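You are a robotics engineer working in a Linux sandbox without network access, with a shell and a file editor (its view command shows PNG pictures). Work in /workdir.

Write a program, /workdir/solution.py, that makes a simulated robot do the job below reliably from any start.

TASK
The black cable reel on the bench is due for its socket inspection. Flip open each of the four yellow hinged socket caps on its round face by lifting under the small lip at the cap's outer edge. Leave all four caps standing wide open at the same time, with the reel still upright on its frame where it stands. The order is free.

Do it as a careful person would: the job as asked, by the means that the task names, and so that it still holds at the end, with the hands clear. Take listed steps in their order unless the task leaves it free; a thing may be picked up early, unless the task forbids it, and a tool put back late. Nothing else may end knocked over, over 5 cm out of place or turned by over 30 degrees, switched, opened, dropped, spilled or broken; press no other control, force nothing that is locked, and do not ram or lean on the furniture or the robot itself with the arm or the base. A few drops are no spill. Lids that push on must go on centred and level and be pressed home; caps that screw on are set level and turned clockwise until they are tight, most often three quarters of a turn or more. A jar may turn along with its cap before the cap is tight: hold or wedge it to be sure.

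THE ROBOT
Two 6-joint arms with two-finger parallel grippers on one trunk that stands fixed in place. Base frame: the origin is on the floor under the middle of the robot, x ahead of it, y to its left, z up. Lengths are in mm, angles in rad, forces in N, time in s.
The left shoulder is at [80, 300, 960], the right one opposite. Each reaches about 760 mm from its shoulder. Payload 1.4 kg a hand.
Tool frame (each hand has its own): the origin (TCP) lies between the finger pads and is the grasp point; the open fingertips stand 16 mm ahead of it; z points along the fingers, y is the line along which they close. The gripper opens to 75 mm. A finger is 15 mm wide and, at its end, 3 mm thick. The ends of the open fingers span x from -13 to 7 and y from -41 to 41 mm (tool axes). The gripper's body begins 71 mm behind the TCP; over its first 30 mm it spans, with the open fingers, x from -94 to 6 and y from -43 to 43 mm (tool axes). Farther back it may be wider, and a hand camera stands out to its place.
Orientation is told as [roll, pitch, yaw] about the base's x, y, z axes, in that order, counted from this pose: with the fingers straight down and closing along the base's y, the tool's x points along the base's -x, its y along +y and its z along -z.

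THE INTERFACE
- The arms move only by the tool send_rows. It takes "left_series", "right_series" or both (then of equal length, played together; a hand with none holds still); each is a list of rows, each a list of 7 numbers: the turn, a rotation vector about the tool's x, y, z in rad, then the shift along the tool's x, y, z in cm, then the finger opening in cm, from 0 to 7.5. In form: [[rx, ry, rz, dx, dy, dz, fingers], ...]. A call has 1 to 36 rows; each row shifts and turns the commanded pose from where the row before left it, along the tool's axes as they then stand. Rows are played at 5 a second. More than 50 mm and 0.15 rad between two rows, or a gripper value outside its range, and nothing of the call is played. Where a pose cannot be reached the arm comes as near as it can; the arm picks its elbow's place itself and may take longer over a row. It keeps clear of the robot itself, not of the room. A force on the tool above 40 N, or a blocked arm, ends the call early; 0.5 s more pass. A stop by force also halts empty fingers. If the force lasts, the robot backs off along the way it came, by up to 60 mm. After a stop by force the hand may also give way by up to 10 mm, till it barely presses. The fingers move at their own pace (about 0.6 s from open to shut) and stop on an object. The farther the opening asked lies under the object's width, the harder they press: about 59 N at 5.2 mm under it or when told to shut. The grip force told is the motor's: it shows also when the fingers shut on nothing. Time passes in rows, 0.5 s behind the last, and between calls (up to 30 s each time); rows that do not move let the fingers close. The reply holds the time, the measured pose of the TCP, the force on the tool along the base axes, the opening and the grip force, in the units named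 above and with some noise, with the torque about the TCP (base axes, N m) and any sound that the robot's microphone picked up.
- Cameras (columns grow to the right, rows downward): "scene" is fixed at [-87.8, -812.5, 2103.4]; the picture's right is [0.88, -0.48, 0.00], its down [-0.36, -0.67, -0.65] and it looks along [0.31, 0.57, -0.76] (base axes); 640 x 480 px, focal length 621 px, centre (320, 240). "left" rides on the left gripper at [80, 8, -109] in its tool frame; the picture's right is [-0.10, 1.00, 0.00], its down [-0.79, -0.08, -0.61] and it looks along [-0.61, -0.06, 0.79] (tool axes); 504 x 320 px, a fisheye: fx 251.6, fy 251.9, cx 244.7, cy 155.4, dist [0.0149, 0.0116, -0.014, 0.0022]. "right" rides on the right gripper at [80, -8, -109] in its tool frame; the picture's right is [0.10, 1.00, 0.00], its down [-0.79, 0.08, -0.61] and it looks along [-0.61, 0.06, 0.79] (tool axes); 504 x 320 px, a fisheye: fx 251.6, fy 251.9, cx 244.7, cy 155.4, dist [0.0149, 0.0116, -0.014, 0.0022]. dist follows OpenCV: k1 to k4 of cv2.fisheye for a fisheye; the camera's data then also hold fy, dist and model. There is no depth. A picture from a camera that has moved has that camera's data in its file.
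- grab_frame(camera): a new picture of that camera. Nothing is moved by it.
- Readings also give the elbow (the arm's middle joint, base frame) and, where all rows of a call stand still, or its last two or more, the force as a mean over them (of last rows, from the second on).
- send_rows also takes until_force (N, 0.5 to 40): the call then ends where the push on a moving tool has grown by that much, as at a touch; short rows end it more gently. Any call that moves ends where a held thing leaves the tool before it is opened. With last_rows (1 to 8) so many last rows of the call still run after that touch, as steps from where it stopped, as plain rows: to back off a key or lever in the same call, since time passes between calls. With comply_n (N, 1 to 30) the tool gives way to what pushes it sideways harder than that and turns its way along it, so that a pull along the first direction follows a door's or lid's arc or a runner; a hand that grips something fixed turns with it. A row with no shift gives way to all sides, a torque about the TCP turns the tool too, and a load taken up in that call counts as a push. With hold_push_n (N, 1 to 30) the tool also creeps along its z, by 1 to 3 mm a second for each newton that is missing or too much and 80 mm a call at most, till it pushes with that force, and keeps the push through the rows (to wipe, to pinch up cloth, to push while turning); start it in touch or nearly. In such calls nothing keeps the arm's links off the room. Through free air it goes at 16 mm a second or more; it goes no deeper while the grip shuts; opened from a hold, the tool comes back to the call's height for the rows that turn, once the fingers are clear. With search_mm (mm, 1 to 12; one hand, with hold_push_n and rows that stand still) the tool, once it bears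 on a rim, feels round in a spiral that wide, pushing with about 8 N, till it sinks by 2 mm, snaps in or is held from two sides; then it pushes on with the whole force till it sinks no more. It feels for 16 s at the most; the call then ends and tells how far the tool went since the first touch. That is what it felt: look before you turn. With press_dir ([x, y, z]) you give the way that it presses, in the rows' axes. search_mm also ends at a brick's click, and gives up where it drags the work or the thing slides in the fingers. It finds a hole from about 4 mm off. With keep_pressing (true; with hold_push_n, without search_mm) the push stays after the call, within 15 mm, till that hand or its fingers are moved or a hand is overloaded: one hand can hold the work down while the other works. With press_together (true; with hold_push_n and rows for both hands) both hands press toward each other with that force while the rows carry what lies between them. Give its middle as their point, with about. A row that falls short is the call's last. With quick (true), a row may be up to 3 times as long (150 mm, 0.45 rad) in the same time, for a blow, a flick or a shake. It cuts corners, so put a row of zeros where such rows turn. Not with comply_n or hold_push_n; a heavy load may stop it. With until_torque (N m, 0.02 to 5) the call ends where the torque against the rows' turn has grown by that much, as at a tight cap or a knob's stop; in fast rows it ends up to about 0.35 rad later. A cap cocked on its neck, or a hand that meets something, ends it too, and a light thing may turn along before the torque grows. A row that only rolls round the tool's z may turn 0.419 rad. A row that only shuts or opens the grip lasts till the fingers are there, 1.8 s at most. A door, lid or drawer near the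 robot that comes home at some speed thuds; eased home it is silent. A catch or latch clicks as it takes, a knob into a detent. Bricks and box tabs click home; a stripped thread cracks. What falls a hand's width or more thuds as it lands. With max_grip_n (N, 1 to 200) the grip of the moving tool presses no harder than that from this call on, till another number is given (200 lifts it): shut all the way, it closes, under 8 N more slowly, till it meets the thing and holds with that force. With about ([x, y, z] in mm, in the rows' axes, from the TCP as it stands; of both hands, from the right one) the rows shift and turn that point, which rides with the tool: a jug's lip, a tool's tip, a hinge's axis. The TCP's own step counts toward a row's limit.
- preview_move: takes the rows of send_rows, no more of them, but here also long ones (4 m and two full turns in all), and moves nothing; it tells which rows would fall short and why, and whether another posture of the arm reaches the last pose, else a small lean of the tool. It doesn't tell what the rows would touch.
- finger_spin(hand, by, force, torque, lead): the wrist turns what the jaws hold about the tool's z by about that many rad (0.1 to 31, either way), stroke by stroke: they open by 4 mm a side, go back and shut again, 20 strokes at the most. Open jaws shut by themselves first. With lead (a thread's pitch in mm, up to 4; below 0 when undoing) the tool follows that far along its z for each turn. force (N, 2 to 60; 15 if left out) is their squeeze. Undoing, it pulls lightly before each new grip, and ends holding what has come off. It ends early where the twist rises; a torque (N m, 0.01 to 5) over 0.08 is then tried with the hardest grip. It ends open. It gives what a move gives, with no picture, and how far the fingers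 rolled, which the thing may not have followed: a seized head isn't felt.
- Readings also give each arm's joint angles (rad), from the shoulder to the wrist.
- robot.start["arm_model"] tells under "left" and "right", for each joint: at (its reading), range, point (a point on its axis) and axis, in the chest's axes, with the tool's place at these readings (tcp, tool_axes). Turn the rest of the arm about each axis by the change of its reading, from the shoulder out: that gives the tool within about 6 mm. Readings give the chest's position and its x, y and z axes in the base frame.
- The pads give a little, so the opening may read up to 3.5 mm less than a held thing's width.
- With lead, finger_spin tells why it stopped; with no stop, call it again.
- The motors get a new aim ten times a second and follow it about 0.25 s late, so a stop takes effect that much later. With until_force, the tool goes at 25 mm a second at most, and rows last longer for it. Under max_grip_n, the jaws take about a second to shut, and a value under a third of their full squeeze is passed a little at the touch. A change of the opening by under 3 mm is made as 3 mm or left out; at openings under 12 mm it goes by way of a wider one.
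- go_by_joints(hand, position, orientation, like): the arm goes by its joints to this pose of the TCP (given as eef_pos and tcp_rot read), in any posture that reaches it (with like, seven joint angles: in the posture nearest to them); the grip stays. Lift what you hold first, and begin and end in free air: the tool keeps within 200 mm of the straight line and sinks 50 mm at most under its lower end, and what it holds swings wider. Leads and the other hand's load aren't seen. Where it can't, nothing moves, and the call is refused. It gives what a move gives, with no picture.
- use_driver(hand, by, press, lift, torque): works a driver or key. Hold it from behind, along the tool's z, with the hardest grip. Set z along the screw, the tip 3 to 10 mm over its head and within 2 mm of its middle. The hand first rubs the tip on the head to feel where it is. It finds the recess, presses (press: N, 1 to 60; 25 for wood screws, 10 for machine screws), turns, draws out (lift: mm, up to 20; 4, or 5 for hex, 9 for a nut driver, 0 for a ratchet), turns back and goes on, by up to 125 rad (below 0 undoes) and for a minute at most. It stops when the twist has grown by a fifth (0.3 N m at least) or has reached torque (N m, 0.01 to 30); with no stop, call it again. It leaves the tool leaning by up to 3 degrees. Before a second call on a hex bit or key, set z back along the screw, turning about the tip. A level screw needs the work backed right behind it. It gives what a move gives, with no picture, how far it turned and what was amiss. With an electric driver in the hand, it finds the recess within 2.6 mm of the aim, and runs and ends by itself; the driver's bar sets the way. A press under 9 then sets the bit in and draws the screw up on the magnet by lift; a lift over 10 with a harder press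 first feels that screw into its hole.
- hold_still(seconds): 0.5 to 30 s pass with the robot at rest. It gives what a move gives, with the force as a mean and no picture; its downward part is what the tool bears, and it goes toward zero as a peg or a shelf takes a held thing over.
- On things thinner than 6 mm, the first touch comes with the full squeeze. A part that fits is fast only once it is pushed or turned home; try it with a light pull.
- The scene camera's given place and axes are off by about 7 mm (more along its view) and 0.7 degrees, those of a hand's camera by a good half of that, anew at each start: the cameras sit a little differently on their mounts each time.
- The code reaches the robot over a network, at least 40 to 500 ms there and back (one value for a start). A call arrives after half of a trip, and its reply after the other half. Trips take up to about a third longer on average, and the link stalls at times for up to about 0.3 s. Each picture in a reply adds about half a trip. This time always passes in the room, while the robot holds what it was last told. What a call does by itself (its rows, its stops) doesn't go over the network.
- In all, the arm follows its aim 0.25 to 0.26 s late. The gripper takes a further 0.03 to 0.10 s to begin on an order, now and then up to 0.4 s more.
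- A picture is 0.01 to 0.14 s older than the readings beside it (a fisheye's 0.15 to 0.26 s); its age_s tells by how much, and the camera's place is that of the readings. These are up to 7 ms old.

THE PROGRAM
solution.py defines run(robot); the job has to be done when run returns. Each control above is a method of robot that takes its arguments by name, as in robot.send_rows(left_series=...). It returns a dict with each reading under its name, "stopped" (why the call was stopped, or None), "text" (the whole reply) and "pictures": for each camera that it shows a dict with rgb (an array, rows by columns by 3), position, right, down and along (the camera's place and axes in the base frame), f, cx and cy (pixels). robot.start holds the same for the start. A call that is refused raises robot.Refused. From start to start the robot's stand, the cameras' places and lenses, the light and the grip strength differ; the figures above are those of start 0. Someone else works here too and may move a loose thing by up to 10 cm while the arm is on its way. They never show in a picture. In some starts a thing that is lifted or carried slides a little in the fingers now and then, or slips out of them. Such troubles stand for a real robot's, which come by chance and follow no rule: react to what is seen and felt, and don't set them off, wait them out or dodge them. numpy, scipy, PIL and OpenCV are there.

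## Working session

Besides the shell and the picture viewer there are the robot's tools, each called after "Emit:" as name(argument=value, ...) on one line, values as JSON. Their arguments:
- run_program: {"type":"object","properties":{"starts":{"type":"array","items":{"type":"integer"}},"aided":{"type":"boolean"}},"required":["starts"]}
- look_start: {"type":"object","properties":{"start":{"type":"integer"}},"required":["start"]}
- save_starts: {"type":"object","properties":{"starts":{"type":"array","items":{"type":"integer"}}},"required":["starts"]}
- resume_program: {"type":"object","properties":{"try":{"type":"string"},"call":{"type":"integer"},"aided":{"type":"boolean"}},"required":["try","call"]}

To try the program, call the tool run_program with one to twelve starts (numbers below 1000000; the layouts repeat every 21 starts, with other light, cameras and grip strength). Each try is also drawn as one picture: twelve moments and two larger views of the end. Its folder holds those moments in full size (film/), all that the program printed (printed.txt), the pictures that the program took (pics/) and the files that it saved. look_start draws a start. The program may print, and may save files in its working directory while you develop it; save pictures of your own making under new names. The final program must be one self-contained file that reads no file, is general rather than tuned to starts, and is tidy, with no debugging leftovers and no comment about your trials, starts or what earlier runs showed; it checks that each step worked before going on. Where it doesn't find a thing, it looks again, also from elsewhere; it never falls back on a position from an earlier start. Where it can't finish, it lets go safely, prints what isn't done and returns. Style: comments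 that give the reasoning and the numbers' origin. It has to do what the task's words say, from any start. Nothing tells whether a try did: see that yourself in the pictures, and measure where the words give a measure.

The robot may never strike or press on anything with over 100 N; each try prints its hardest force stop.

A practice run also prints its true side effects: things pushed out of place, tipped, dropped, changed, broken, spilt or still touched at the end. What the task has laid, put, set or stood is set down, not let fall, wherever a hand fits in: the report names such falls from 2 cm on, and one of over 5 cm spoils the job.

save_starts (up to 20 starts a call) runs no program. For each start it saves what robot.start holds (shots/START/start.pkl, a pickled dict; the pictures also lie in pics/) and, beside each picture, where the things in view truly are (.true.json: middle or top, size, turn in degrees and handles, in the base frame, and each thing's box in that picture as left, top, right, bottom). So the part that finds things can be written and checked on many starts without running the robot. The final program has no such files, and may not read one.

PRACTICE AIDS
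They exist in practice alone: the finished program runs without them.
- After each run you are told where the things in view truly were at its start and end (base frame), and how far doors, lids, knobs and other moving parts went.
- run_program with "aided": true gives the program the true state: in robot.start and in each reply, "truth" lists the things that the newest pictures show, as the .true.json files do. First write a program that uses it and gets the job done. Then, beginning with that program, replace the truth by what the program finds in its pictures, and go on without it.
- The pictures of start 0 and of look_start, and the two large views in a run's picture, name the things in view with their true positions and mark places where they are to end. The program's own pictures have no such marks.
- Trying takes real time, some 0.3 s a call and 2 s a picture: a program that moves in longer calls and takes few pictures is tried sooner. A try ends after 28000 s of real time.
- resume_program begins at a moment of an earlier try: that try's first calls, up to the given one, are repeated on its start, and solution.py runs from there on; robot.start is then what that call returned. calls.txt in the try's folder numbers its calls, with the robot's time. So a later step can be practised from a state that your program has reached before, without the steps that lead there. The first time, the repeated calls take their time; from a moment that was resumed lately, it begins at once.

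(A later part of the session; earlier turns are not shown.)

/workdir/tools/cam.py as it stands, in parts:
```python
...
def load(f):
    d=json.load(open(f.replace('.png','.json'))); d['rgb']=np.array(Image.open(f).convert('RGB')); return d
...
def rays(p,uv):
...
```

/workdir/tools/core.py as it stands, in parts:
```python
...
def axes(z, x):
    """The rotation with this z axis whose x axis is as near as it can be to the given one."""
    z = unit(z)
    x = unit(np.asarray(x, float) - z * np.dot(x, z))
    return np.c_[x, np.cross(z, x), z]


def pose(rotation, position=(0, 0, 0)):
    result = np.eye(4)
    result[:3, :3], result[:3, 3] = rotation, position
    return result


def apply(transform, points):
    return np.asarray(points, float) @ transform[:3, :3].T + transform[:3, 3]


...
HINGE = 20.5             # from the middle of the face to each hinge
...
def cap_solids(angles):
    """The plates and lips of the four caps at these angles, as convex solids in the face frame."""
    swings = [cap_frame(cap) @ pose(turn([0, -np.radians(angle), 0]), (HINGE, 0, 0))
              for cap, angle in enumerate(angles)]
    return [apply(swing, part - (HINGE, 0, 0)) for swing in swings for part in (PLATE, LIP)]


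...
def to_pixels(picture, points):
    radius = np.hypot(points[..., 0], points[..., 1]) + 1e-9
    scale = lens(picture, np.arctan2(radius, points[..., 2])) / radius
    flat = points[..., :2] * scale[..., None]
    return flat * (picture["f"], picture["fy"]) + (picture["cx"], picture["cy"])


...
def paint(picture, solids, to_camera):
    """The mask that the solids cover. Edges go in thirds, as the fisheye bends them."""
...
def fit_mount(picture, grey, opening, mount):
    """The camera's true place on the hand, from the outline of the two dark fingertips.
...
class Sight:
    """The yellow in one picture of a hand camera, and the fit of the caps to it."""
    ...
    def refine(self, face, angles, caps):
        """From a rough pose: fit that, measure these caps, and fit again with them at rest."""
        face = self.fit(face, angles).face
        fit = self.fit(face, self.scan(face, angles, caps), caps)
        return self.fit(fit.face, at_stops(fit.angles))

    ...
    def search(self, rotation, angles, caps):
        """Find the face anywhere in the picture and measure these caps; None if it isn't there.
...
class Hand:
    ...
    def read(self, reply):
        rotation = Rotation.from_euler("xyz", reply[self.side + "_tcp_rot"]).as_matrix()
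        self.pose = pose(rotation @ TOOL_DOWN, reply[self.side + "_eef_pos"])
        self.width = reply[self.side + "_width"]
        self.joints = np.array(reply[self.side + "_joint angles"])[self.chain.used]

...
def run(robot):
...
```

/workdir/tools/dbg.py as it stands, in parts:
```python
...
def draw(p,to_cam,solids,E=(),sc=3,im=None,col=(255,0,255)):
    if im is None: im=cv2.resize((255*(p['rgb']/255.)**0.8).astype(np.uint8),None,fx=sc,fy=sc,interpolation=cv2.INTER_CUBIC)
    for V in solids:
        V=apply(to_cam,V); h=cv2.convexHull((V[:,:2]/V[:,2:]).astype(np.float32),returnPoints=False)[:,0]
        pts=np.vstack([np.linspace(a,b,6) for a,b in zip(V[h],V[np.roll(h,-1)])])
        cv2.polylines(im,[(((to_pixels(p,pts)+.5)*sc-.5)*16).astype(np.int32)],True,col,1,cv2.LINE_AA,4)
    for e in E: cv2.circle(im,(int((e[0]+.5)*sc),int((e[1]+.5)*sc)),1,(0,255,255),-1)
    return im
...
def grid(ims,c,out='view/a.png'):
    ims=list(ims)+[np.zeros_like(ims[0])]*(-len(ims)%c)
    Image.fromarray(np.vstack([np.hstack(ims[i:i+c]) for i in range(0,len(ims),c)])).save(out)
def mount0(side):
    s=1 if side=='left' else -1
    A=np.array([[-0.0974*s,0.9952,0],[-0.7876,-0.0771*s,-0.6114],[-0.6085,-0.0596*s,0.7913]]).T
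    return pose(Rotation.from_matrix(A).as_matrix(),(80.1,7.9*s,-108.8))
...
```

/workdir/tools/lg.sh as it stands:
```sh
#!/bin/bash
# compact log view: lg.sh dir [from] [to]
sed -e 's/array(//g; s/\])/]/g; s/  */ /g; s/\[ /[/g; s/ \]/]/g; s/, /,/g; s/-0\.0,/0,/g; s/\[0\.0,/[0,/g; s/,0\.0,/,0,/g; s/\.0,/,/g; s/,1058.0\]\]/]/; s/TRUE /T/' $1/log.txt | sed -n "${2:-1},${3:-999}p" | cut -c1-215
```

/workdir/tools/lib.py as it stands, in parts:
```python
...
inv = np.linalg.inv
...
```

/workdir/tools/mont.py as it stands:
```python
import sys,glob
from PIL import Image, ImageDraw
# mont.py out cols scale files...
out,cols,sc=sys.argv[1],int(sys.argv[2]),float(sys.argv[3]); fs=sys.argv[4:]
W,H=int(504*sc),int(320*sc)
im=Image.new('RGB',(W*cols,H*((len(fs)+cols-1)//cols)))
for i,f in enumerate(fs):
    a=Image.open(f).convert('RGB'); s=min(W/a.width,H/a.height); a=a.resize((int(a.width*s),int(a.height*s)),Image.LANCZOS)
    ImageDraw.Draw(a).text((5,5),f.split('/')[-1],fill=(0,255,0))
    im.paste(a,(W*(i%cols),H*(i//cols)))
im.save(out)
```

View /tmp/a.png

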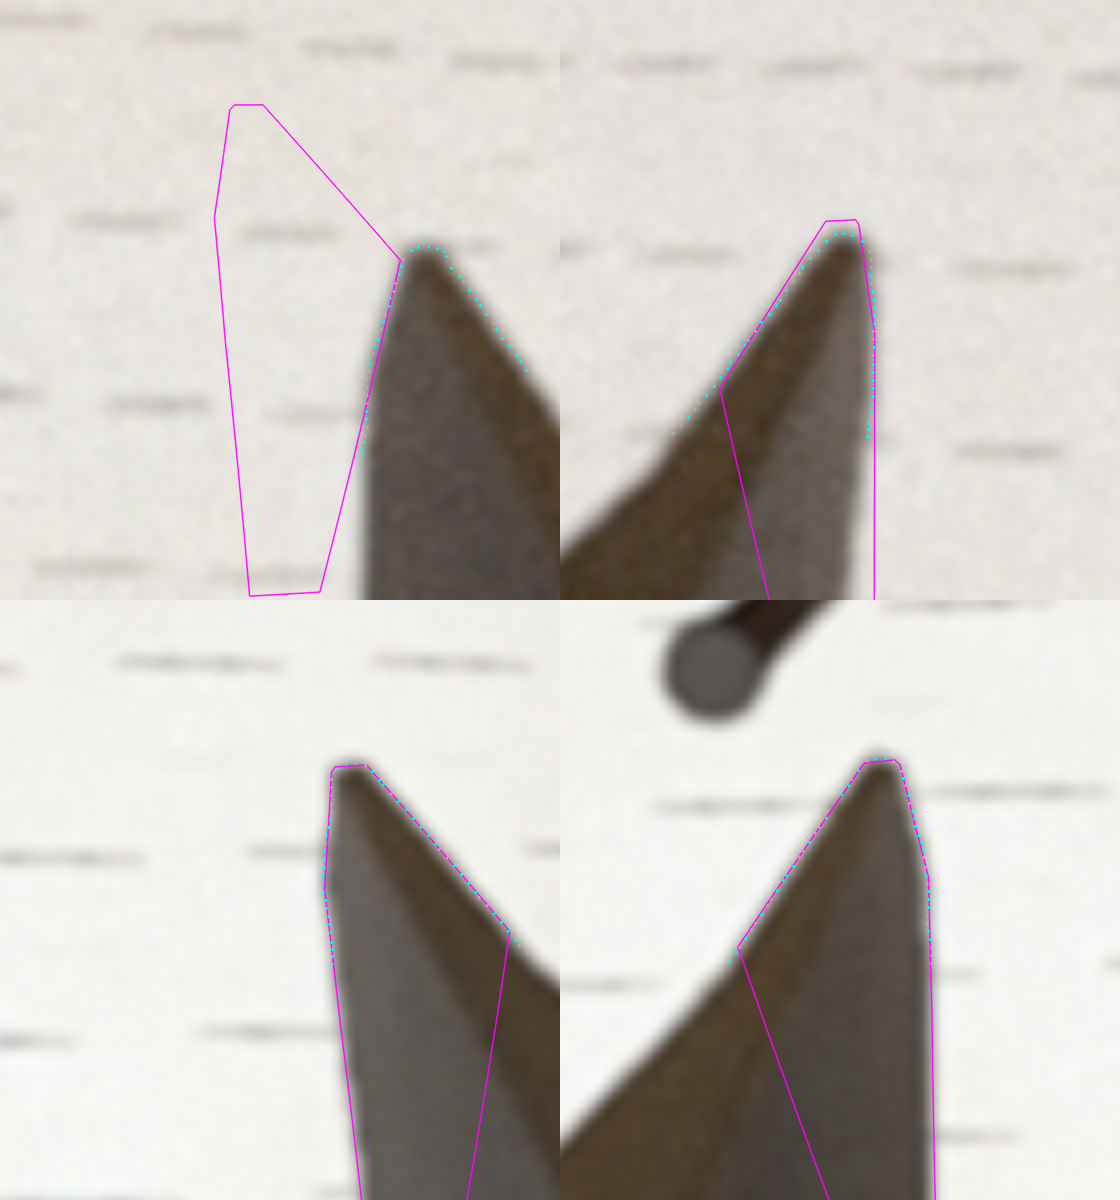

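```bash
cd /workdir && python - <<'E'
import glob,subprocess
def pic(s,n): return [f for f in sorted(glob.glob(f'runs/013_start{s}/pics/*.png')) if '/000_' not in f][n-1]
fs=[pic(106,n) for n in (22,23,26,31)]+[pic(107,16),pic(109,37)]
print(fs)
subprocess.run(['python','tools/mont.py','/tmp/a.png','2','1.5']+fs)
E
tools/lg.sh runs/013_start106 22 70
```

```text
['runs/013_start106/pics/062_left.png', 'runs/013_start106/pics/065_left.png', 'runs/013_start106/pics/074_left.png', 'runs/013_start106/pics/088_left.png', 'runs/013_start107/pics/045_left.png', 'runs/013_start109/pics/105_right.png']
 59.6 pic19 goal [45.7 43.6] tip [40.7 0.7 43.9] read [42. -0.2 43.6] F [1.3 -1.9 -5.] q 0.000/0.89 [67.5 0. 95. 0.] 
 62.5 withdraw from [19.1 -1. 47.8] F [2.7 -2.4 -3.]
 68.2 FRONT pic20 left [670.6 79.2 1047.7] [0,-0.25,0.97] q 0.002/0.99 [95. 0. 95. 0.] 
 68.2 === cap 1 at 0 left tilt 40 lean 0 w 32 cam -0.97 room 0.29 clear 66
 71.0 pic21 goal [65. 85.] tip [67.7 7.4 86.1] read [65.3 2.2 85.2] F [-0.3 -2.6 -0.5] q 0.000/0.73 [95. 0. 95. 0.] 
 72.9 pic22 goal [86.3 24.5] tip [86.3 3.3 22.5] read [87.2 0.3 25.1] F [0.2 2.3 9.1] q 0.001/0.56 [95. 0. 95. 0.] 
 74.7 SEARCH pic23 None 0.005/0.48 0.309/0.23 0.236/0.33 2.6s
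 74.7 pic23 goal [86.3 8.5] tip [86.4 -0.3 8.8] read [86.4 -0.3 8.8] F [-0.5 1.9 7.7] q 0.236/0.33 UNSEEN [95. 0. 95. 0.] 
 74.7 withdraw from [86.4 -0.3 8.8] F [-0.5 1.9 7.7]
 82.8 FRONT pic24 left [670.3 80.4 1045.9] [0.01,-0.24,0.97] q 0.000/0.98 [95. 0. 95. 0.] 
 82.8 === cap 1 at 0 left tilt 40 lean -15 w 32 cam -0.98 room 0.33 clear 36
 86.3 pic25 goal [65. 85.] tip [67.1 9.1 84.4] read [65.3 2.6 84.9] F [-0.3 -2.5 -1.1] q 0.001/0.68 [95. 0. 95. 0.] 
 88.3 SEARCH pic26 None 0.004/0.44 0.362/0.14 0.205/0.21 2.0s
 88.3 pic26 goal [86.3 24.5] tip [87.1 1.2 26.1] read [87.1 1.2 26.1] F [0.4 0.7 5.7] q 0.205/0.21 UNSEEN [95. 0. 95. 0.] 
 88.3 withdraw from [87.1 1.2 26.1] F [0.4 0.7 5.7]
 95.6 FRONT pic27 left [670.1 79.6 1045.4] [0.02,-0.24,0.97] q 0.000/0.98 [95. 0. 95. 0.] 
 95.6 === cap 1 at 0 left tilt 40 lean 15 w 32 cam -0.89 room 0.21 clear 108
 98.4 pic28 goal [65. 85.] tip [67.9 5.7 86.5] read [65.5 0.2 84.5] F [0.7 2.7 4.7] q 0.000/0.81 [95. 0. 95. 0.] 
 100.4 pic29 goal [86.3 24.5] tip [85.9 3. 22.4] read [87.2 0.6 25.9] F [-1.3 4.2 7.5] q 0.001/0.60 [95. 0. 95. 0.] 
 102.3 pic30 goal [86.3 8.5] tip [87.4 1.4 8.6] read [87.4 0.5 8.6] F [-0.3 3.6 8.1] q 0.000/0.56 [95. 0. 95. 0.] 
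 104.8 SEARCH pic31 None 0.064/0.18 0.158/0.19 0.253/0.40 3.0s
 104.8 pic31 goal [80.3 -1.5] tip [78. -0.1 1.9] read [78. -0.1 1.9] F [-0.1 0.5 4.5] q 0.253/0.40 UNSEEN [95. 0. 95. 0.] 
 104.8 withdraw from [78. -0.1 1.9] F [-0.1 0.5 4.5]
 113.7 FRONT pic32 left [668.6 80. 1047.4] [0.01,-0.24,0.97] q 0.002/0.96 [95. 0. 95. 0.] 
 113.7 === cap 1 at 0 left tilt 40 lean 0 w 32 cam -0.97 room 0.30 clear 66
 116.8 pic33 goal [65. 85.] tip [71.3 5. 90.] read [66.1 0.6 86.1] F [0.4 -2.1 0.2] q 0.000/0.73 [95. 0. 95. 0.] 
 118.7 SEARCH pic34 None 0.008/0.51 0.266/0.29 0.295/0.41 2.2s
 118.7 pic34 goal [86.3 24.5] tip [86.3 0.7 26.2] read [86.3 0.7 26.2] F [-0.3 -0.3 5.1] q 0.295/0.41 UNSEEN [95. 0. 95. 0.] 
 118.7 withdraw from [86.3 0.7 26.2] F [-0.3 -0.3 5.1]
 125.8 FRONT pic35 left [668.2 80.7 1046.6] [0.01,-0.24,0.97] q 0.004/0.98 [95. 0. 95. 0.] 
 125.8 === cap 1 at 0 left tilt 40 lean -15 w 32 cam -0.98 room 0.34 clear 33
 129.0 pic36 goal [65. 85.] tip [68. 10.9 84.3] read [65. 3.9 85.1] F [-0. -0.8 -0.9] q 0.003/0.60 [95. 0. 95. 0.] 
 131.0 SEARCH pic37 None 0.006/0.50 0.155/0.20 0.167/0.26 2.2s
 131.0 pic37 goal [86.3 24.5] tip [86.3 0.6 25.8] read [86.3 0.6 25.8] F [-0.3 1.1 9.1] q 0.167/0.26 UNSEEN [95. 0. 95. 0.] 
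 131.0 withdraw from [86.3 0.6 25.8] F [-0.3 1.1 9.1]
 138.8 FRONT pic38 left [668.9 79.4 1046.7] [0.01,-0.24,0.97] q 0.004/0.99 [95. 0. 95. 0.] 
 138.8 === cap 3 at 0 right tilt 40 lean 15 w 32 cam -0.98 room 0.29 clear 38
 145.1 FRONT pic39 right [662.6 76. 1032.7] [0.04,-0.34,0.94] q 0.007/0.98 [95. 0. 95. 0.] 
 147.5 pic40 goal [65. 85.] tip [72.2 -8.6 97.5] read [66.1 3.4 83.3] F [-1.3 3. 0.6] q 0.000/0.96 [95. 0. 95. 0.] 
 148.8 pic41 goal [65. 85.] tip [67.3 -1.7 82.4] read [67.5 0.7 85.1] F [3.4 -0.9 7.7] q 0.000/0.94 [95. 0. 95. 0.] 
 150.8 pic42 goal [86.3 24.5] tip [93.6 -6.6 26.5] read [87.2 1.8 25.] F [3.3 -0.6 8.7] q 0.000/0.93 [95. 0. 95. 0.] 
 152.2 pic43 goal [86.3 24.5] tip [88.7 3.4 17.7] read [87.2 1.2 25.2] F [2.9 -0.8 5.2] q 0.003/0.88 [95. 0. 95. 0.] 
 153.7 pic44 goal [86.3 24.5] tip [85.9 -6.7 29.4] read [87.9 -6.6 24.7] F [-1.7 -1.4 -7.8] q 0.000/0.91 [95. 0. 95. 0.] 
 155.0 pic45 goal [86.3 24.5] tip [83.8 2.9 23.1] read [85. 3.9 25.8] F [2.2 0.5 6.3] q 0.003/0.92 [95. 0. 95. 0.] 
 156.6 pic46 goal [86.3 8.5] tip [86.3 1.2 9.2] read [86.9 2.1 9.1] F [2.6 -0.2 6.3] q 0.004/0.90 [95. 0. 95. 0.] 
 158.3 pic47 goal [80.3 -1.5] tip [84.4 1.6 1.7] read [80. 0.5 2.8] F [5. 0.6 12.2] q 0.006/0.85 [95. 0. 95. 0.] 
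 159.7 pic48 goal [86.3 8.5] tip [87.4 -10.8 8.7] read [89.5 -10.4 8.5] F [-3.7 0.3 -8.1] q 0.007/0.86 [95. 0. 95. 0.] 
 161.3 pic49 goal [86.3 8.5] tip [86.8 -4.3 9.5] read [88.6 -3.4 8.2] F [-2.1 -0.6 -5.7] q 0.004/0.93 [95. 0. 95. 0.] 
 162.7 pic50 goal [86.3 8.5] tip [87.4 -1.5 8.1] read [87.2 -1.4 8.4] F [0.5 -1. 0.8] q 0.005/0.88 [95. 0. 95. 0.] 
```

View /tmp/a.png

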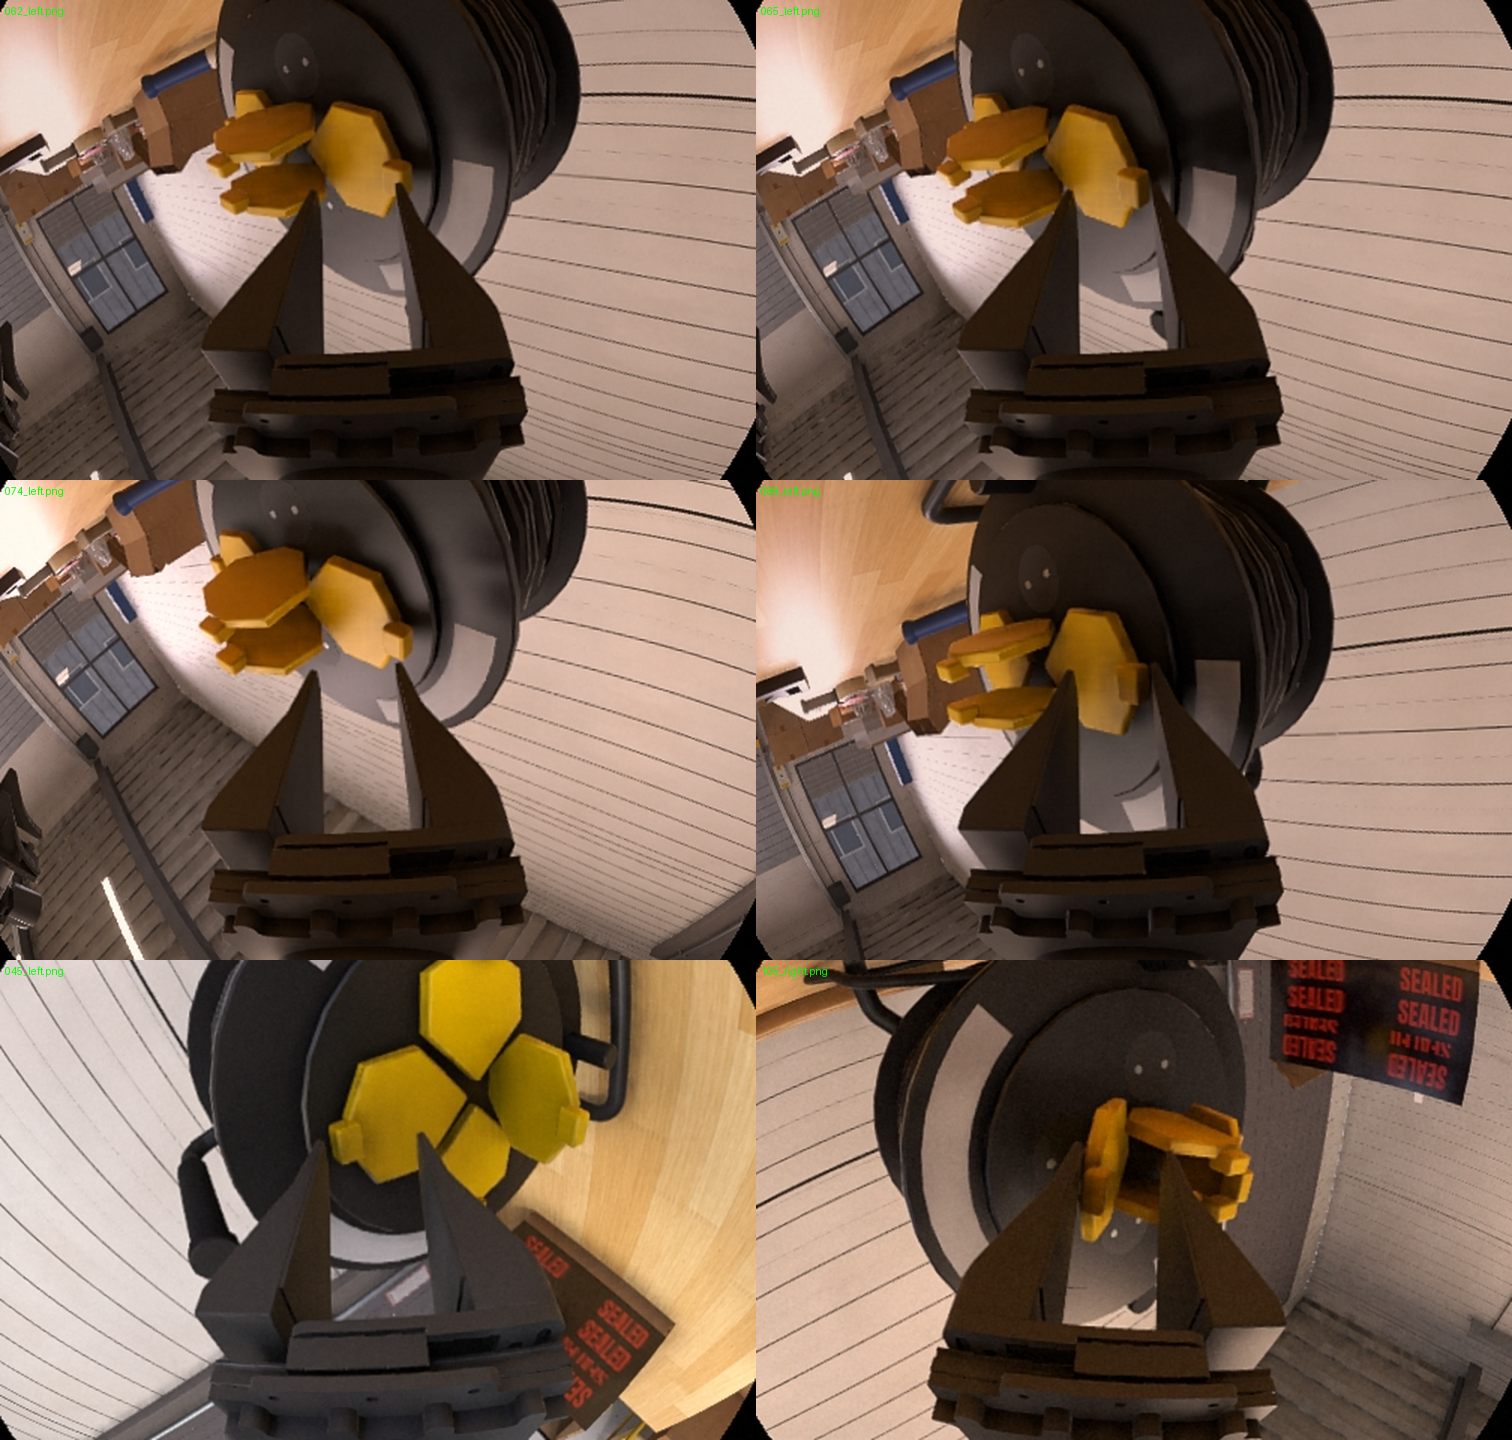

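```bash
cd /workdir && cat > tools/c1.py <<'E'
import sys; sys.path.insert(0,'tools')
from bench import *
np.set_printoptions(precision=2,suppress=True,linewidth=200)
for d in sorted(glob.glob('runs/01[123]_*')):
    for side in ('left','right'):
        fs=[f for f in sorted(glob.glob(d+f'/pics/*_{side}.png'))]
        if len(fs)<3: continue
        out=[]
        for f in fs:
            rgb=cv2.GaussianBlur(load(f)['rgb'].astype(np.float32),(0,0),1.5); m=(rgb.max(2)<245)&(rgb.min(2)>60)
            c=rgb[m]; out.append(np.median(c/c[:,1:2],0)[[0,2]])
        out=np.array(out)
        # caps in a front view
        L=open(d+'/log.txt').read().split('\n'); al=[f for f in sorted(glob.glob(d+'/pics/*.png')) if '/000_' not in f]
        fr=[al[int(re.search(r'pic(\d+)',l)[1])-1] for l in L if 'FRONT' in l and side in l]
        cap=None
        if fr:
            rgb=cv2.GaussianBlur(load(fr[0])['rgb'].astype(np.float32),(0,0),1.5); r,g,b=np.moveaxis(rgb,-1,0); m=(g-2*b>40)&(b<.3*g); cap=np.median(rgb[m],0)
        print(d[5:],side[0],'start',out[0],'calib',out[1],'all p10/50/90',*np.percentile(out,[10,50,90],axis=0),'cap',cap.round(), (cap[0]/cap[1]).round(2),(cap[0]/cap[1]/out[1][0]).round(2)) if cap is not None else 0
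E
python tools/c1.py
```

```text
011_start0 l start [1.25 0.66] calib [1.06 0.95] all p10/50/90 [1.06 0.7 ] [1.07 0.94] [1.21 0.95] cap [219. 166.  19.] 1.32 1.24
011_start0 r start [1.23 0.66] calib [1.05 0.95] all p10/50/90 [1.05 0.95] [1.05 0.95] [1.05 0.96] cap [192. 148.  13.] 1.3 1.24
011_start1 l start [1.14 0.86] calib [1.08 0.97] all p10/50/90 [1.08 0.95] [1.09 0.96] [1.1  0.96] cap [190. 139.  13.] 1.37 1.26
011_start2 l start [1.25 0.8 ] calib [1.08 0.99] all p10/50/90 [1.08 0.95] [1.08 0.98] [1.11 1.  ] cap [220. 164.  23.] 1.34 1.24
011_start2 r start [1.21 0.73] calib [1.05 1.01] all p10/50/90 [1.05 1.  ] [1.05 1.  ] [1.06 1.  ] cap [173. 133.  17.] 1.31 1.24
012_start1 l start [1.14 0.86] calib [1.08 0.97] all p10/50/90 [1.08 0.95] [1.09 0.96] [1.1  0.96] cap [192. 142.  12.] 1.36 1.25
012_start1 r start [1.11 0.88] calib [1.06 0.98] all p10/50/90 [1.06 0.97] [1.06 0.98] [1.07 0.98] cap [182. 138.  16.] 1.32 1.25
012_start2 l start [1.25 0.8 ] calib [1.08 0.99] all p10/50/90 [1.08 0.95] [1.08 0.98] [1.11 0.99] cap [219. 164.  19.] 1.34 1.24
012_start2 r start [1.21 0.73] calib [1.05 1.01] all p10/50/90 [1.05 1.  ] [1.05 1.  ] [1.06 1.  ] cap [198. 151.  22.] 1.31 1.25
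012_start3 l start [1.33 0.62] calib [1.13 0.91] all p10/50/90 [1.13 0.66] [1.13 0.9 ] [1.29 0.91] cap [240. 171.   9.] 1.41 1.24
012_start3 r start [1.29 0.63] calib [1.09 0.92] all p10/50/90 [1.09 0.92] [1.09 0.92] [1.09 0.93] cap [174. 128.  10.] 1.36 1.25
012_start5 l start [1.25 0.66] calib [1.09 0.92] all p10/50/90 [1.09 0.9 ] [1.09 0.91] [1.1  0.91] cap [194. 143.   9.] 1.36 1.24
012_start5 r start [1.16 0.68] calib [0.98 0.98] all p10/50/90 [0.98 0.97] [0.98 0.98] [0.98 0.98] cap [146. 118.   9.] 1.23 1.26
013_start101 l start [1.19 0.7 ] calib [1.09 0.93] all p10/50/90 [1.1  0.91] [1.1  0.92] [1.11 0.92] cap [173. 127.   7.] 1.36 1.24
013_start101 r start [1.21 0.75] calib [1.06 0.92] all p10/50/90 [1.07 0.91] [1.07 0.91] [1.07 0.92] cap [193. 146.  15.] 1.32 1.24
013_start102 l start [1.09 0.87] calib [1.05 0.97] all p10/50/90 [1.05 0.95] [1.06 0.96] [1.07 0.97] cap [231. 177.  15.] 1.3 1.23
013_start102 r start [1.13 0.84] calib [1.09 0.93] all p10/50/90 [1.09 0.91] [1.1  0.92] [1.1  0.92] cap [184. 136.  13.] 1.35 1.24
013_start103 l start [1.17 0.7 ] calib [1.09 0.93] all p10/50/90 [1.09 0.91] [1.1  0.92] [1.11 0.93] cap [196. 144.   8.] 1.36 1.25
013_start103 r start [1.23 0.72] calib [1.07 0.95] all p10/50/90 [1.07 0.95] [1.07 0.95] [1.08 0.95] cap [176. 131.  10.] 1.34 1.25
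013_start104 l start [1.1  0.81] calib [1.05 0.93] all p10/50/90 [1.05 0.89] [1.05 0.91] [1.08 0.93] cap [210. 162.   9.] 1.3 1.24
013_start104 r start [1.13 0.81] calib [1.07 0.92] all p10/50/90 [1.08 0.91] [1.08 0.91] [1.08 0.91] cap [191. 143.  11.] 1.34 1.25
013_start105 l start [1.21 0.68] calib [1.03 0.98] all p10/50/90 [1.03 0.96] [1.03 0.97] [1.04 0.98] cap [158. 119.   9.] 1.33 1.29
013_start105 r start [1.19 0.7 ] calib [1.01 0.99] all p10/50/90 [1.01 0.99] [1.01 0.99] [1.01 0.99] cap [166. 132.  18.] 1.26 1.25
013_start106 l start [1.24 0.81] calib [1.18 0.91] all p10/50/90 [1.18 0.89] [1.18 0.9 ] [1.19 0.91] cap [185. 126.  11.] 1.47 1.25
013_start106 r start [1.14 0.86] calib [1.08 0.97] all p10/50/90 [1.08 0.97] [1.08 0.97] [1.08 0.97] cap [189. 140.  12.] 1.35 1.25
013_start107 l start [1.2  0.81] calib [1.05 0.99] all p10/50/90 [1.05 0.97] [1.06 0.98] [1.07 0.99] cap [223. 170.  21.] 1.31 1.25
013_start107 r start [1.2  0.73] calib [1.04 1.  ] all p10/50/90 [1.05 0.99] [1.05 1.  ] [1.05 1.  ] cap [161. 122.  16.] 1.31 1.26
013_start108 l start [1.31 0.65] calib [1.11 0.94] all p10/50/90 [1.11 0.9 ] [1.11 0.93] [1.17 0.94] cap [213. 156.  10.] 1.37 1.23
013_start108 r start [1.33 0.61] calib [1.13 0.89] all p10/50/90 [1.13 0.89] [1.13 0.89] [1.13 0.89] cap [163. 116.   8.] 1.41 1.25
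013_start109 l start [1.26 0.68] calib [1.12 0.92] all p10/50/90 [1.12 0.9 ] [1.13 0.91] [1.14 0.92] cap [191. 136.   8.] 1.4 1.25
013_start109 r start [1.22 0.8 ] calib [1.17 0.89] all p10/50/90 [1.18 0.88] [1.18 0.88] [1.18 0.89] cap [201. 137.  14.] 1.47 1.25
013_start110 l start [1.12 0.89] calib [1.05 1.  ] all p10/50/90 [1.05 0.96] [1.06 0.99] [1.08 1.  ] cap [180. 139.  14.] 1.3 1.24
013_start110 r start [1.26 0.7 ] calib [1.08 0.97] all p10/50/90 [1.08 0.97] [1.08 0.97] [1.08 0.97] cap [170. 127.  15.] 1.34 1.24
013_start111 l start [1.29 0.67] calib [1.09 0.98] all p10/50/90 [1.09 0.71] [1.09 0.97] [1.24 0.98] cap [161. 118.   6.] 1.37 1.26
013_start111 r start [1.3  0.66] calib [1.1  0.95] all p10/50/90 [1.1  0.95] [1.1  0.95] [1.1  0.95] cap [157. 114.   9.] 1.38 1.25
```

```bash
cd /workdir && tools/lg.sh runs/013_start107 14 24; echo; tools/lg.sh runs/013_start109 38 60; echo; tools/lg.sh runs/013_start104 36 62; echo;  tools/lg.sh runs/013_start106 70 90; cat tools/t10.py; cat tools/cam.py | head -30
```

```text
 35.4 withdraw from [21.7 1.4 50.7] F [4. -0.7 0.8]
 40.8 FRONT pic13 left [626.5 83.4 1024.4] [0.07,-0.27,0.96] q 0.004/0.96 [0. 0. 95. 0.] 
 40.8 === cap 0 at 0 left tilt 30 lean 0 w 35 cam -0.27 room 0.16 clear 168
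 44.9 pic14 goal [65. 85.] tip [65.2 -6.8 84.9] read [63.3 -0.1 85.2] F [-4.4 0.9 4.] q 0.003/0.77 [0. 0. 95. 0.] 
 46.9 pic15 goal [86.3 24.5] tip [80.9 -0.3 21.6] read [84.9 0.3 25.] F [-5. 2.4 5.7] q 0.000/0.78 [0. 0. 95. 0.] 
 48.7 SEARCH pic16 None 0.042/0.57 0.145/0.32 0.196/0.31 2.7s
 48.7 pic16 goal [86.3 8.5] tip [85.4 1. 9.] read [85.4 1. 9.] F [-8.2 4.6 9.8] q 0.196/0.31 UNSEEN [0. 0. 95. 0.] 
 48.7 withdraw from [85.4 1. 9.] F [-8.2 4.6 9.8]
 58.1 FRONT pic17 left [627.4 82.5 1024.] [0.06,-0.28,0.96] q 0.005/0.98 [0. 0. 95. 0.] 
 58.1 === cap 0 at 0 left tilt 30 lean 15 w 35 cam -0.13 room 0.19 clear 173
 62.4 pic18 goal [65. 85.] tip [62.8 -6.9 82.8] read [61.4 -1.7 85.] F [2.9 -1.5 -2.8] q 0.002/0.86 [0. 0. 95. 0.] 

 118.9 pic31 goal [65. 85.] tip [63.9 -1.4 87.6] read [66. -1.3 84.2] F [-2. -2.4 -4.] q 0.000/0.83 [95. 95. 95. 0.] 
 121.2 pic32 goal [86.3 24.5] tip [86.2 5.5 22.7] read [86.6 2.1 24.7] F [2.3 -0.2 7.3] q 0.001/0.95 [95. 95. 95. 0.] 
 123.3 pic33 goal [86.3 8.5] tip [86.2 3.7 8.5] read [86.7 2.9 8.4] F [3.4 -0. 9.2] q 0.001/0.95 [95. 95. 95. 0.] 
 125.2 pic34 goal [86.3 8.5] tip [86.9 0.6 7.1] read [84.9 0.7 8.9] F [-1. 2.8 -1.6] q 0.003/0.86 [95. 95. 95. 0.] 
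 127.5 pic35 goal [80.3 -1.5] tip [81.9 2.2 0.4] read [81.3 0.5 1.] F [5.1 2.6 10.5] q 0.007/0.80 [95. 95. 95. 0.] 
 130.0 pic36 goal [69.8 -1.] tip [79.2 1.7 -0.5] read [78.4 -0.8 0.2] F [7.2 1.6 10.5] q 0.007/0.92 [95. 95. 95. 0.] 
 133.6 SEARCH pic37 None 0.003/0.54 0.214/0.25 0.225/0.21 1.9s
 133.6 pic37 goal [58. 21.6] tip [60. -5.9 21.7] read [60. -5.9 21.7] F [0.6 0.2 -1.7] q 0.225/0.21 UNSEEN [95. 95. 95. 30.] 
 138.6 pic38 goal [45.7 43.6] tip [45.2 -6.1 42.2] read [47.2 -4.4 42.7] F [1.8 -1.3 -0.6] q 0.001/0.69 [95. 95. 95. 62.7] 
 142.1 withdraw from [20.6 -0. 47.7] F [5.9 0.6 5.7]
 146.3 FRONT pic39 right [660.8 86.2 1074.] [-0.05,-0.37,0.93] q 0.003/1.00 [95. 95. 95. 95.] 

 99.4 FRONT pic29 right [607.8 87.1 1063.2] [0.01,-0.35,0.94] q 0.005/0.96 [95. 95. 95. 0.] 
 101.8 pic30 goal [65. 85.] tip [65.9 -16.9 83.] read [68.1 -0.8 81.6] F [-1.6 2.4 -0.1] q 0.000/0.99 [95. 95. 95. 0.] 
 103.1 pic31 goal [65. 85.] tip [68.3 -7.1 86.1] read [67.8 -4.2 84.1] F [0.7 -4.6 0.8] q 0.000/0.95 [95. 95. 95. 0.] 
 105.1 pic32 goal [86.3 24.5] tip [87.5 3.3 20.7] read [87.5 0.8 23.4] F [2.2 0.1 6.7] q 0.000/0.95 [95. 95. 95. 0.] 
 106.6 pic33 goal [86.3 8.5] tip [86.8 0.7 6.4] read [87. 0.5 6.3] F [2.5 -0.5 6.6] q 0.001/0.88 [95. 95. 95. 0.] 
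 108.4 pic34 goal [80.3 -1.5] tip [83.9 0.2 1.7] read [81.7 -3.5 2.6] F [2.9 2.6 5.2] q 0.001/0.86 [95. 95. 95. 0.] 
 109.8 pic35 goal [86.3 8.5] tip [88.7 -12.7 7.9] read [88.6 -8.9 8.2] F [-3.3 -0.8 -7.6] q 0.000/0.88 [95. 95. 95. 0.] 
 111.4 pic36 goal [86.3 8.5] tip [86.4 -4. 7.5] read [88.4 -5. 6.8] F [-1. -2.1 -2.6] q 0.000/0.90 [95. 95. 95. 0.] 
 112.7 pic37 goal [86.3 8.5] tip [86.9 -5. 8.1] read [87.6 -5.4 8.] F [-3.2 -0.4 -6.8] q 0.000/0.88 [95. 95. 95. 0.] 
 114.0 pic38 goal [86.3 8.5] tip [89.2 -5.6 7.7] read [88.7 -4.6 7.1] F [-0.3 -1.9 -1.7] q 0.000/0.89 [95. 95. 95. 0.] 
 114.0 withdraw from [89.2 -5.6 7.7] F [-0.3 -1.9 -1.7]
 119.0 FRONT pic39 right [604.5 88. 1060.7] [-0.01,-0.37,0.93] q 0.002/0.99 [95. 95. 95. 0.] 
 119.0 === cap 3 at 0 right tilt 40 lean 30 w 32 cam -0.93 room 0.30 clear 47
 121.6 pic40 goal [65. 85.] tip [67.4 -21.7 90.7] read [65.2 -0.5 85.6] F [-3.8 -0.9 -5.2] q 0.000/0.91 [95. 95. 95. 0.] 
 123.0 pic41 goal [65. 85.] tip [64.9 0.4 86.8] read [65.7 -1. 84.6] F [1.2 -3. 2.7] q 0.002/0.92 [95. 95. 95. 0.] 
 125.0 pic42 goal [86.3 24.5] tip [88.1 3.2 20.] read [87.1 1.8 24.8] F [3.3 -1.2 6.3] q 0.000/0.94 [95. 95. 95. 0.] 
 126.6 pic43 goal [86.3 8.5] tip [88.3 2.4 5.9] read [86.4 1.9 8.3] F [-2. 3.6 -1.6] q 0.000/0.88 [95. 95. 95. 0.] 
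 128.4 pic44 goal [80.3 -1.5] tip [81. -1.2 -0.4] read [80.6 -1.4 -0.3] F [4. -0.3 7.7] q 0.001/0.86 [95. 95. 95. 0.] 
 130.3 pic45 goal [69.8 -1.] tip [77.8 -1.7 -2.5] read [77.2 -1.6 -0.3] F [5.9 -0.1 5.6] q 0.002/0.88 [95. 95. 95. 0.] 
 133.3 pic46 goal [58. 21.6] tip [54.8 -4.3 22.] read [58.1 -3.3 22.1] F [-2.2 0.2 -5.9] q 0.000/0.98 [95. 95. 95. 39.6] 
 136.1 pic47 goal [45.7 43.6] tip [47.7 -4.6 43.3] read [47.2 -5.1 43.7] F [2.5 -2.2 1.3] q 0.001/0.92 [95. 95. 95. 62.7] 
 139.1 withdraw from [21.8 -1.7 48.7] F [6. 0.2 6.3]
 146.1 FRONT pic48 left [618.5 75. 1059.5] [-0.03,-0.28,0.96] q 0.001/0.99 [95. 95. 95. 95.] 

 162.7 pic50 goal [86.3 8.5] tip [87.4 -1.5 8.1] read [87.2 -1.4 8.4] F [0.5 -1. 0.8] q 0.005/0.88 [95. 0. 95. 0.] 
 164.5 pic51 goal [80.3 -1.5] tip [81.7 6.7 1.2] read [77.8 4.3 3.2] F [5.1 0.4 11.2] q 0.004/0.90 [95. 0. 95. 0.] 
 166.2 pic52 goal [86.3 8.5] tip [89.7 -13.3 10.8] read [90.1 -9. 7.9] F [-2.8 -0.5 -7.4] q 0.001/0.92 [95. 0. 95. 0.] 
 167.8 pic53 goal [86.3 8.5] tip [83.7 -1.6 8.4] read [86.9 -3.3 8.8] F [-1. -2.4 -3.1] q 0.003/0.93 [95. 0. 95. 0.] 
 169.8 pic54 goal [80.3 -1.5] tip [81.5 2.3 0.8] read [79.7 0.5 2.4] F [4. -0.1 9.5] q 0.007/0.88 [95. 0. 95. 0.] 
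 171.9 pic55 goal [69.8 -1.] tip [76.1 0.9 -2.9] read [74.1 -0.9 1.3] F [6.9 -0.6 11.3] q 0.024/0.86 [95. 0. 95. 0.] 
 175.1 pic56 goal [58. 21.6] tip [56.1 -2.7 21.5] read [60.7 -5.5 21.1] F [-2.4 -0.2 -5.2] q 0.010/0.88 [95. 0. 95. 37.7] 
 177.9 pic57 goal [45.7 43.6] tip [40.4 0.8 43.1] read [47.4 -4.1 43.4] F [1.6 -2.2 -0.6] q 0.001/1.00 [95. 0. 95. 69.1] 
 181.2 withdraw from [15.3 -1.8 52.5] F [6.2 0.8 10.1]
 185.2 FRONT pic58 right [660.8 70.7 1031.] [0.03,-0.35,0.94] q 0.007/0.96 [95. 0. 95. 95.] 
# cold search on far views and track on front views
from bench import *
rng=np.random.default_rng(1); R0=axes((-1,0,0),(0,0,1)); part=int(sys.argv[1])
its=[i for f in ('/tmp/items010.pkl','/tmp/items011.pkl') for i in pickle.load(open(f,'rb')) if i['front']][part::2]
n=0
for it in its:
    S=sight(it); a=it['a']; F=it['face']; d=norm(F[:3,3]-S.camera[:3,3]); b=np.where(a>85,95,np.where(a<7,0,a))
    if d>330: f=S.search(R0 if a.max()<7 else F[:3,:3]@turn(rng.normal(0,.05,3)),b,())
    else: f=S.track(F@pose(turn(rng.normal(0,.05,3)),rng.normal(0,10,3)),b,range(4))
    n+=1
    if f is None: print(it['run'][-10:],it['n'],int(d),a,'NONE'); continue
    e=(inv(F)@f.face)[:3,3]
    if norm(e)>(12 if d>330 else 5) or d<330 and abs(f.angles-a).max()>3: print(it['run'][-10:],it['n'],int(d),a,f.angles,e,np.degrees(turn_between(F,f.face)),f'{f.mismatch:.3f}/{f.outlined:.2f}')
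print(n)
import numpy as np, cv2, json
from PIL import Image
def load(f):
    d=json.load(open(f.replace('.png','.json'))); d['rgb']=np.array(Image.open(f).convert('RGB')); return d
def axes(p):
    M=np.array([p['right'],p['down'],p['along']],float).T
    u,_,vt=np.linalg.svd(M); return u@vt
def pix(p,X):
    X=np.asarray(X,float)
    if 'dist' in p:
        r=np.hypot(X[...,0],X[...,1])+1e-9; th=np.arctan2(r,X[...,2]); k=p['dist']; t2=th*th
        d=th*(1+t2*(k[0]+t2*(k[1]+t2*(k[2]+t2*k[3]))))
        return np.stack([p['f']*d*X[...,0]/r+p['cx'],p['fy']*d*X[...,1]/r+p['cy']],-1)
    return np.stack([p['f']*X[...,0]/X[...,2]+p['cx'],p['f']*X[...,1]/X[...,2]+p['cy']],-1)
def proj(p,W): return pix(p,(np.asarray(W)-np.array(p['position']))@axes(p))
def rays(p,uv):
    uv=np.asarray(uv,float)
    if 'dist' in p:
        a=(uv[...,0]-p['cx'])/p['f']; b=(uv[...,1]-p['cy'])/p['fy']; d=np.hypot(a,b)+1e-9; th=d.copy(); k=p['dist']
        for _ in range(8):
            t2=th*th; th=d/(1+t2*(k[0]+t2*(k[1]+t2*(k[2]+t2*k[3]))))
        return np.stack([np.sin(th)*a/d,np.sin(th)*b/d,np.cos(th)],-1)
    v=np.stack([(uv[...,0]-p['cx'])/p['f'],(uv[...,1]-p['cy'])/p['f'],np.ones(uv.shape[:-1])],-1)
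    return v/np.linalg.norm(v,axis=-1,keepdims=True)
```

```bash
cd /workdir && ls runs/013_start104; sed -n 1,12p runs/013_start104/calls.txt | cut -c1-300; cat tools/fric2.py
```

```text
calls.txt
film
film.png
log.txt
pics
printed.txt
solution.py
1 1.8 s send_rows
2 3.0 s go_by_joints
3 4.5 s send_rows
4 4.6 s grab_frame
5 6.5 s send_rows
6 7.7 s go_by_joints
7 9.1 s send_rows
8 9.2 s grab_frame
9 11.1 s send_rows
10 11.2 s grab_frame
11 15.2 s send_rows
12 15.3 s grab_frame
import sys; sys.path.insert(0,'tools')
from kin import *
np.set_printoptions(precision=1,suppress=True,linewidth=200)
for run,segs in [('004_start0',[0,1,2,3]),('004_start1',[1,3])]:
    am,data=pickle.load(open(f'runs/{run}/fric.pkl','rb'))
    st={'arm_model':am,'chest position':[0,0,960]}
    for sg in segs:
        D=data[sg*46:(sg+1)*46]; h=D[0][0]; a=Arm(st,h)
        E=np.array([np.array(d[5][h+'_eef_pos'])-d[2] for d in D])
        print(run,sg,E.mean(0),E.std(0))
        if run=='004_start0' and sg==1:
            for i in range(1,46):
                d=D[i]; print(d[4],round(d[5]['clock']-D[i-1][5]['clock'],1),'dcmd',d[2]-D[i-1][2],'err',E[i],'dq cmd',(d[1]-D[i-1][1])[a.free]*1000,'qerr',(d[1]-d[5][h+'_joint angles'])[a.free]*1000,'F',d[5][h+'_wrist_force'])
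```

```bash
cd /workdir && cp tools/core.py tools/core_013.py && cat > tools/rp.py <<'E'
# build replay items from logs (no truth needed): rp.py out.pkl dirs...
import sys,re,glob,pickle; sys.path.insert(0,'tools')
from core_013 import *
from cam import load
from dbg import mount0
def items(d):
    fs=[f for f in sorted(glob.glob(d+'/pics/*.png')) if '/000_' not in f]
    L=open(d+'/log.txt').read().split('\n'); nm=sum('mount' in l for l in L); M={}; light={}; cal={}
    for f in fs[:nm]:
        p=load(f); side=f.split('_')[-1][:-4]; light[side]=np.maximum(light.get(side,0),cv2.cvtColor(p['rgb'],cv2.COLOR_RGB2GRAY)); M[side]=fit_mount(p,light[side],75,mount0(side))[0]; cal.setdefault(side,f)
    face=pose(axes((-1,0,0),(0,0,1))); A=np.zeros(4); first=True
    for i,l in enumerate(L):
        if '===' in l: w=int(re.search(r' w (\d+)',l)[1]); cap=int(re.search(r'cap (\d)',l)[1])
        m=re.search(r'pic(\d+)',l)
        if not m or ('SEARCH' in l and not first): continue
        f=fs[int(m[1])-1]; side=f.split('_')[-1][:-4]; p=load(f); tool=pose(axes(p['along'],p['right']),p['position'])@inv(mount0(side))
        front='goal' not in l; S=Sight(p,tool,M[side],75 if front else w); a0=A.copy()
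        if first:
            fit=S.search(face[:3,:3],A,()); caps=(); kind='search'
            if fit is None: continue
            first=False
        else:
            A=np.array(re.search(r' q \S+ +(?:UNSEEN )?\[(.*?)\]',l)[1].split(),float); kind='front' if front else 'goal'
            if front: caps=range(4); a0=np.where(a0>50,95,0.)
            else:
                caps=[cap]; g=np.array(re.search(r'goal \[(.*?)\]',l)[1].split(),float)
                if g[1]>10 and g[0]<62: a0[cap]=round(np.degrees(np.arctan2(g[1],g[0]-HINGE)))
            fit=S.refine(face,a0,caps)
            if fit.mismatch>.06: fit=S.search(face[:3,:3],a0,caps) or fit
        yield dict(run=d,n=int(m[1]),f=f,cal=cal[side],tool=tool,mount=M[side],w=75 if front else w,a0=a0,a=fit.angles,caps=list(caps),kind=kind,prior=face,face=fit.face,q=(fit.mismatch,fit.outlined),side=side)
        if fit.mismatch<.06: face=fit.face
if __name__=='__main__':
    pickle.dump([it for d in sys.argv[2:] for it in items(d)],open(sys.argv[1],'wb'))
E
export OMP_NUM_THREADS=1; (python tools/rp.py /tmp/rp_a.pkl runs/013_start10[1-7] & python tools/rp.py /tmp/rp_b.pkl runs/013_start10[89] runs/013_start11? runs/012_start?; wait); python - <<'E'
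import pickle
its=pickle.load(open('/tmp/rp_a.pkl','rb'))+pickle.load(open('/tmp/rp_b.pkl','rb')); print(len(its))
pickle.dump(its,open('/workdir/tools/rp.pkl','wb'))
for i in its:
    if i['q'][0]>.02 or i['q'][1]<.66: print(i['run'][-6:],i['n'],i['kind'],i['a'].round(),'%.3f/%.2f'%i['q'])
E
```

```text
586
art101 38 front [95. 95. 95. 95.] 0.022/0.98
art105 37 front [95. 95. 95. 95.] 0.027/1.00
art106 22 goal [95.  0. 95.  0.] 0.001/0.56
art106 23 goal [95.  0. 95.  0.] 0.005/0.48
art106 26 goal [95.  0. 95.  0.] 0.004/0.45
art106 29 goal [95.  0. 95.  0.] 0.001/0.60
art106 30 goal [95.  0. 95.  0.] 0.001/0.56
art106 31 goal [95.  0. 95.  0.] 0.010/0.54
art106 34 goal [95.  0. 95.  0.] 0.006/0.50
art106 36 goal [95.  0. 95.  0.] 0.003/0.60
art106 37 goal [95.  0. 95.  0.] 0.006/0.50
art106 55 goal [95.  0. 95.  0.] 0.024/0.86
art107 16 goal [ 0.  0. 95.  0.] 0.042/0.57
art108 18 goal [35.  0. 95.  0.] 0.003/0.64
art109 37 goal [95. 95. 95. 35.] 0.001/0.55
start1 43 front [93. 95. 95. 95.] 0.036/1.00
start3 37 front [95. 95. 95. 95.] 0.031/0.99
```

```bash
cd /workdir && cat > tools/ov3.py <<'E'
# ov3.py start:n ... overlay with the current core on replay items
import sys,pickle; sys.path.insert(0,'tools')
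from core import *
import core
from cam import load
from dbg import draw,grid
np.set_printoptions(precision=2,suppress=True,linewidth=200)
def picture(it):
    p=load(it['f'])
    if hasattr(core,'white_balance'): p['rgb']=p['rgb']*core.white_balance(load(it['cal'])['rgb'])
    return p
def sight(it): return Sight(picture(it),it['tool'],it['mount'],it['w'])
if __name__=='__main__':
  its=pickle.load(open('tools/rp.pkl','rb')); ims=[]
  for a in sys.argv[1:]:
    s,n=a.split(':'); it=[i for i in its if i['run'].endswith('start'+s) and i['n']==int(n)][0]
    S=sight(it); p=S.picture; f=S.refine(it['prior'],it['a0'],it['caps']); print(a,f.angles,'%.3f/%.2f'%f[2:])
    tc=inv(S.camera)@f.face; q=dict(p); rgb=np.clip(p['rgb'],0,255).astype(np.uint8); caps=paint(p,cap_solids(f.angles),tc)&S.free
    rgb[caps&S.plain]=(255,0,0); rgb[S.yellow&~caps]=(0,0,255); q['rgb']=rgb
    im=draw(q,tc,cap_solids(f.angles),E=to_pixels(p,S.rays[0]),sc=3)
    c=(to_pixels(p,apply(tc,(0,0,20)))*3).astype(int); x0=int(np.clip(c[0]-350,0,1512-700)); y0=int(np.clip(c[1]-300,0,960-600))
    ims.append(im[y0:y0+600,x0:x0+700])
  grid(ims,2,'/tmp/a.png')
E
python tools/ov3.py 107:16 106:23 109:37 1:43
```

```text
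107:16 [ 0.  0. 95.  0.] 0.042/0.57
106:23 [95.  0. 95.  0.] 0.005/0.48
109:37 [95.   95.   95.   34.59] 0.001/0.55
1:43 [92.93 95.   95.   95.  ] 0.036/1.00
```

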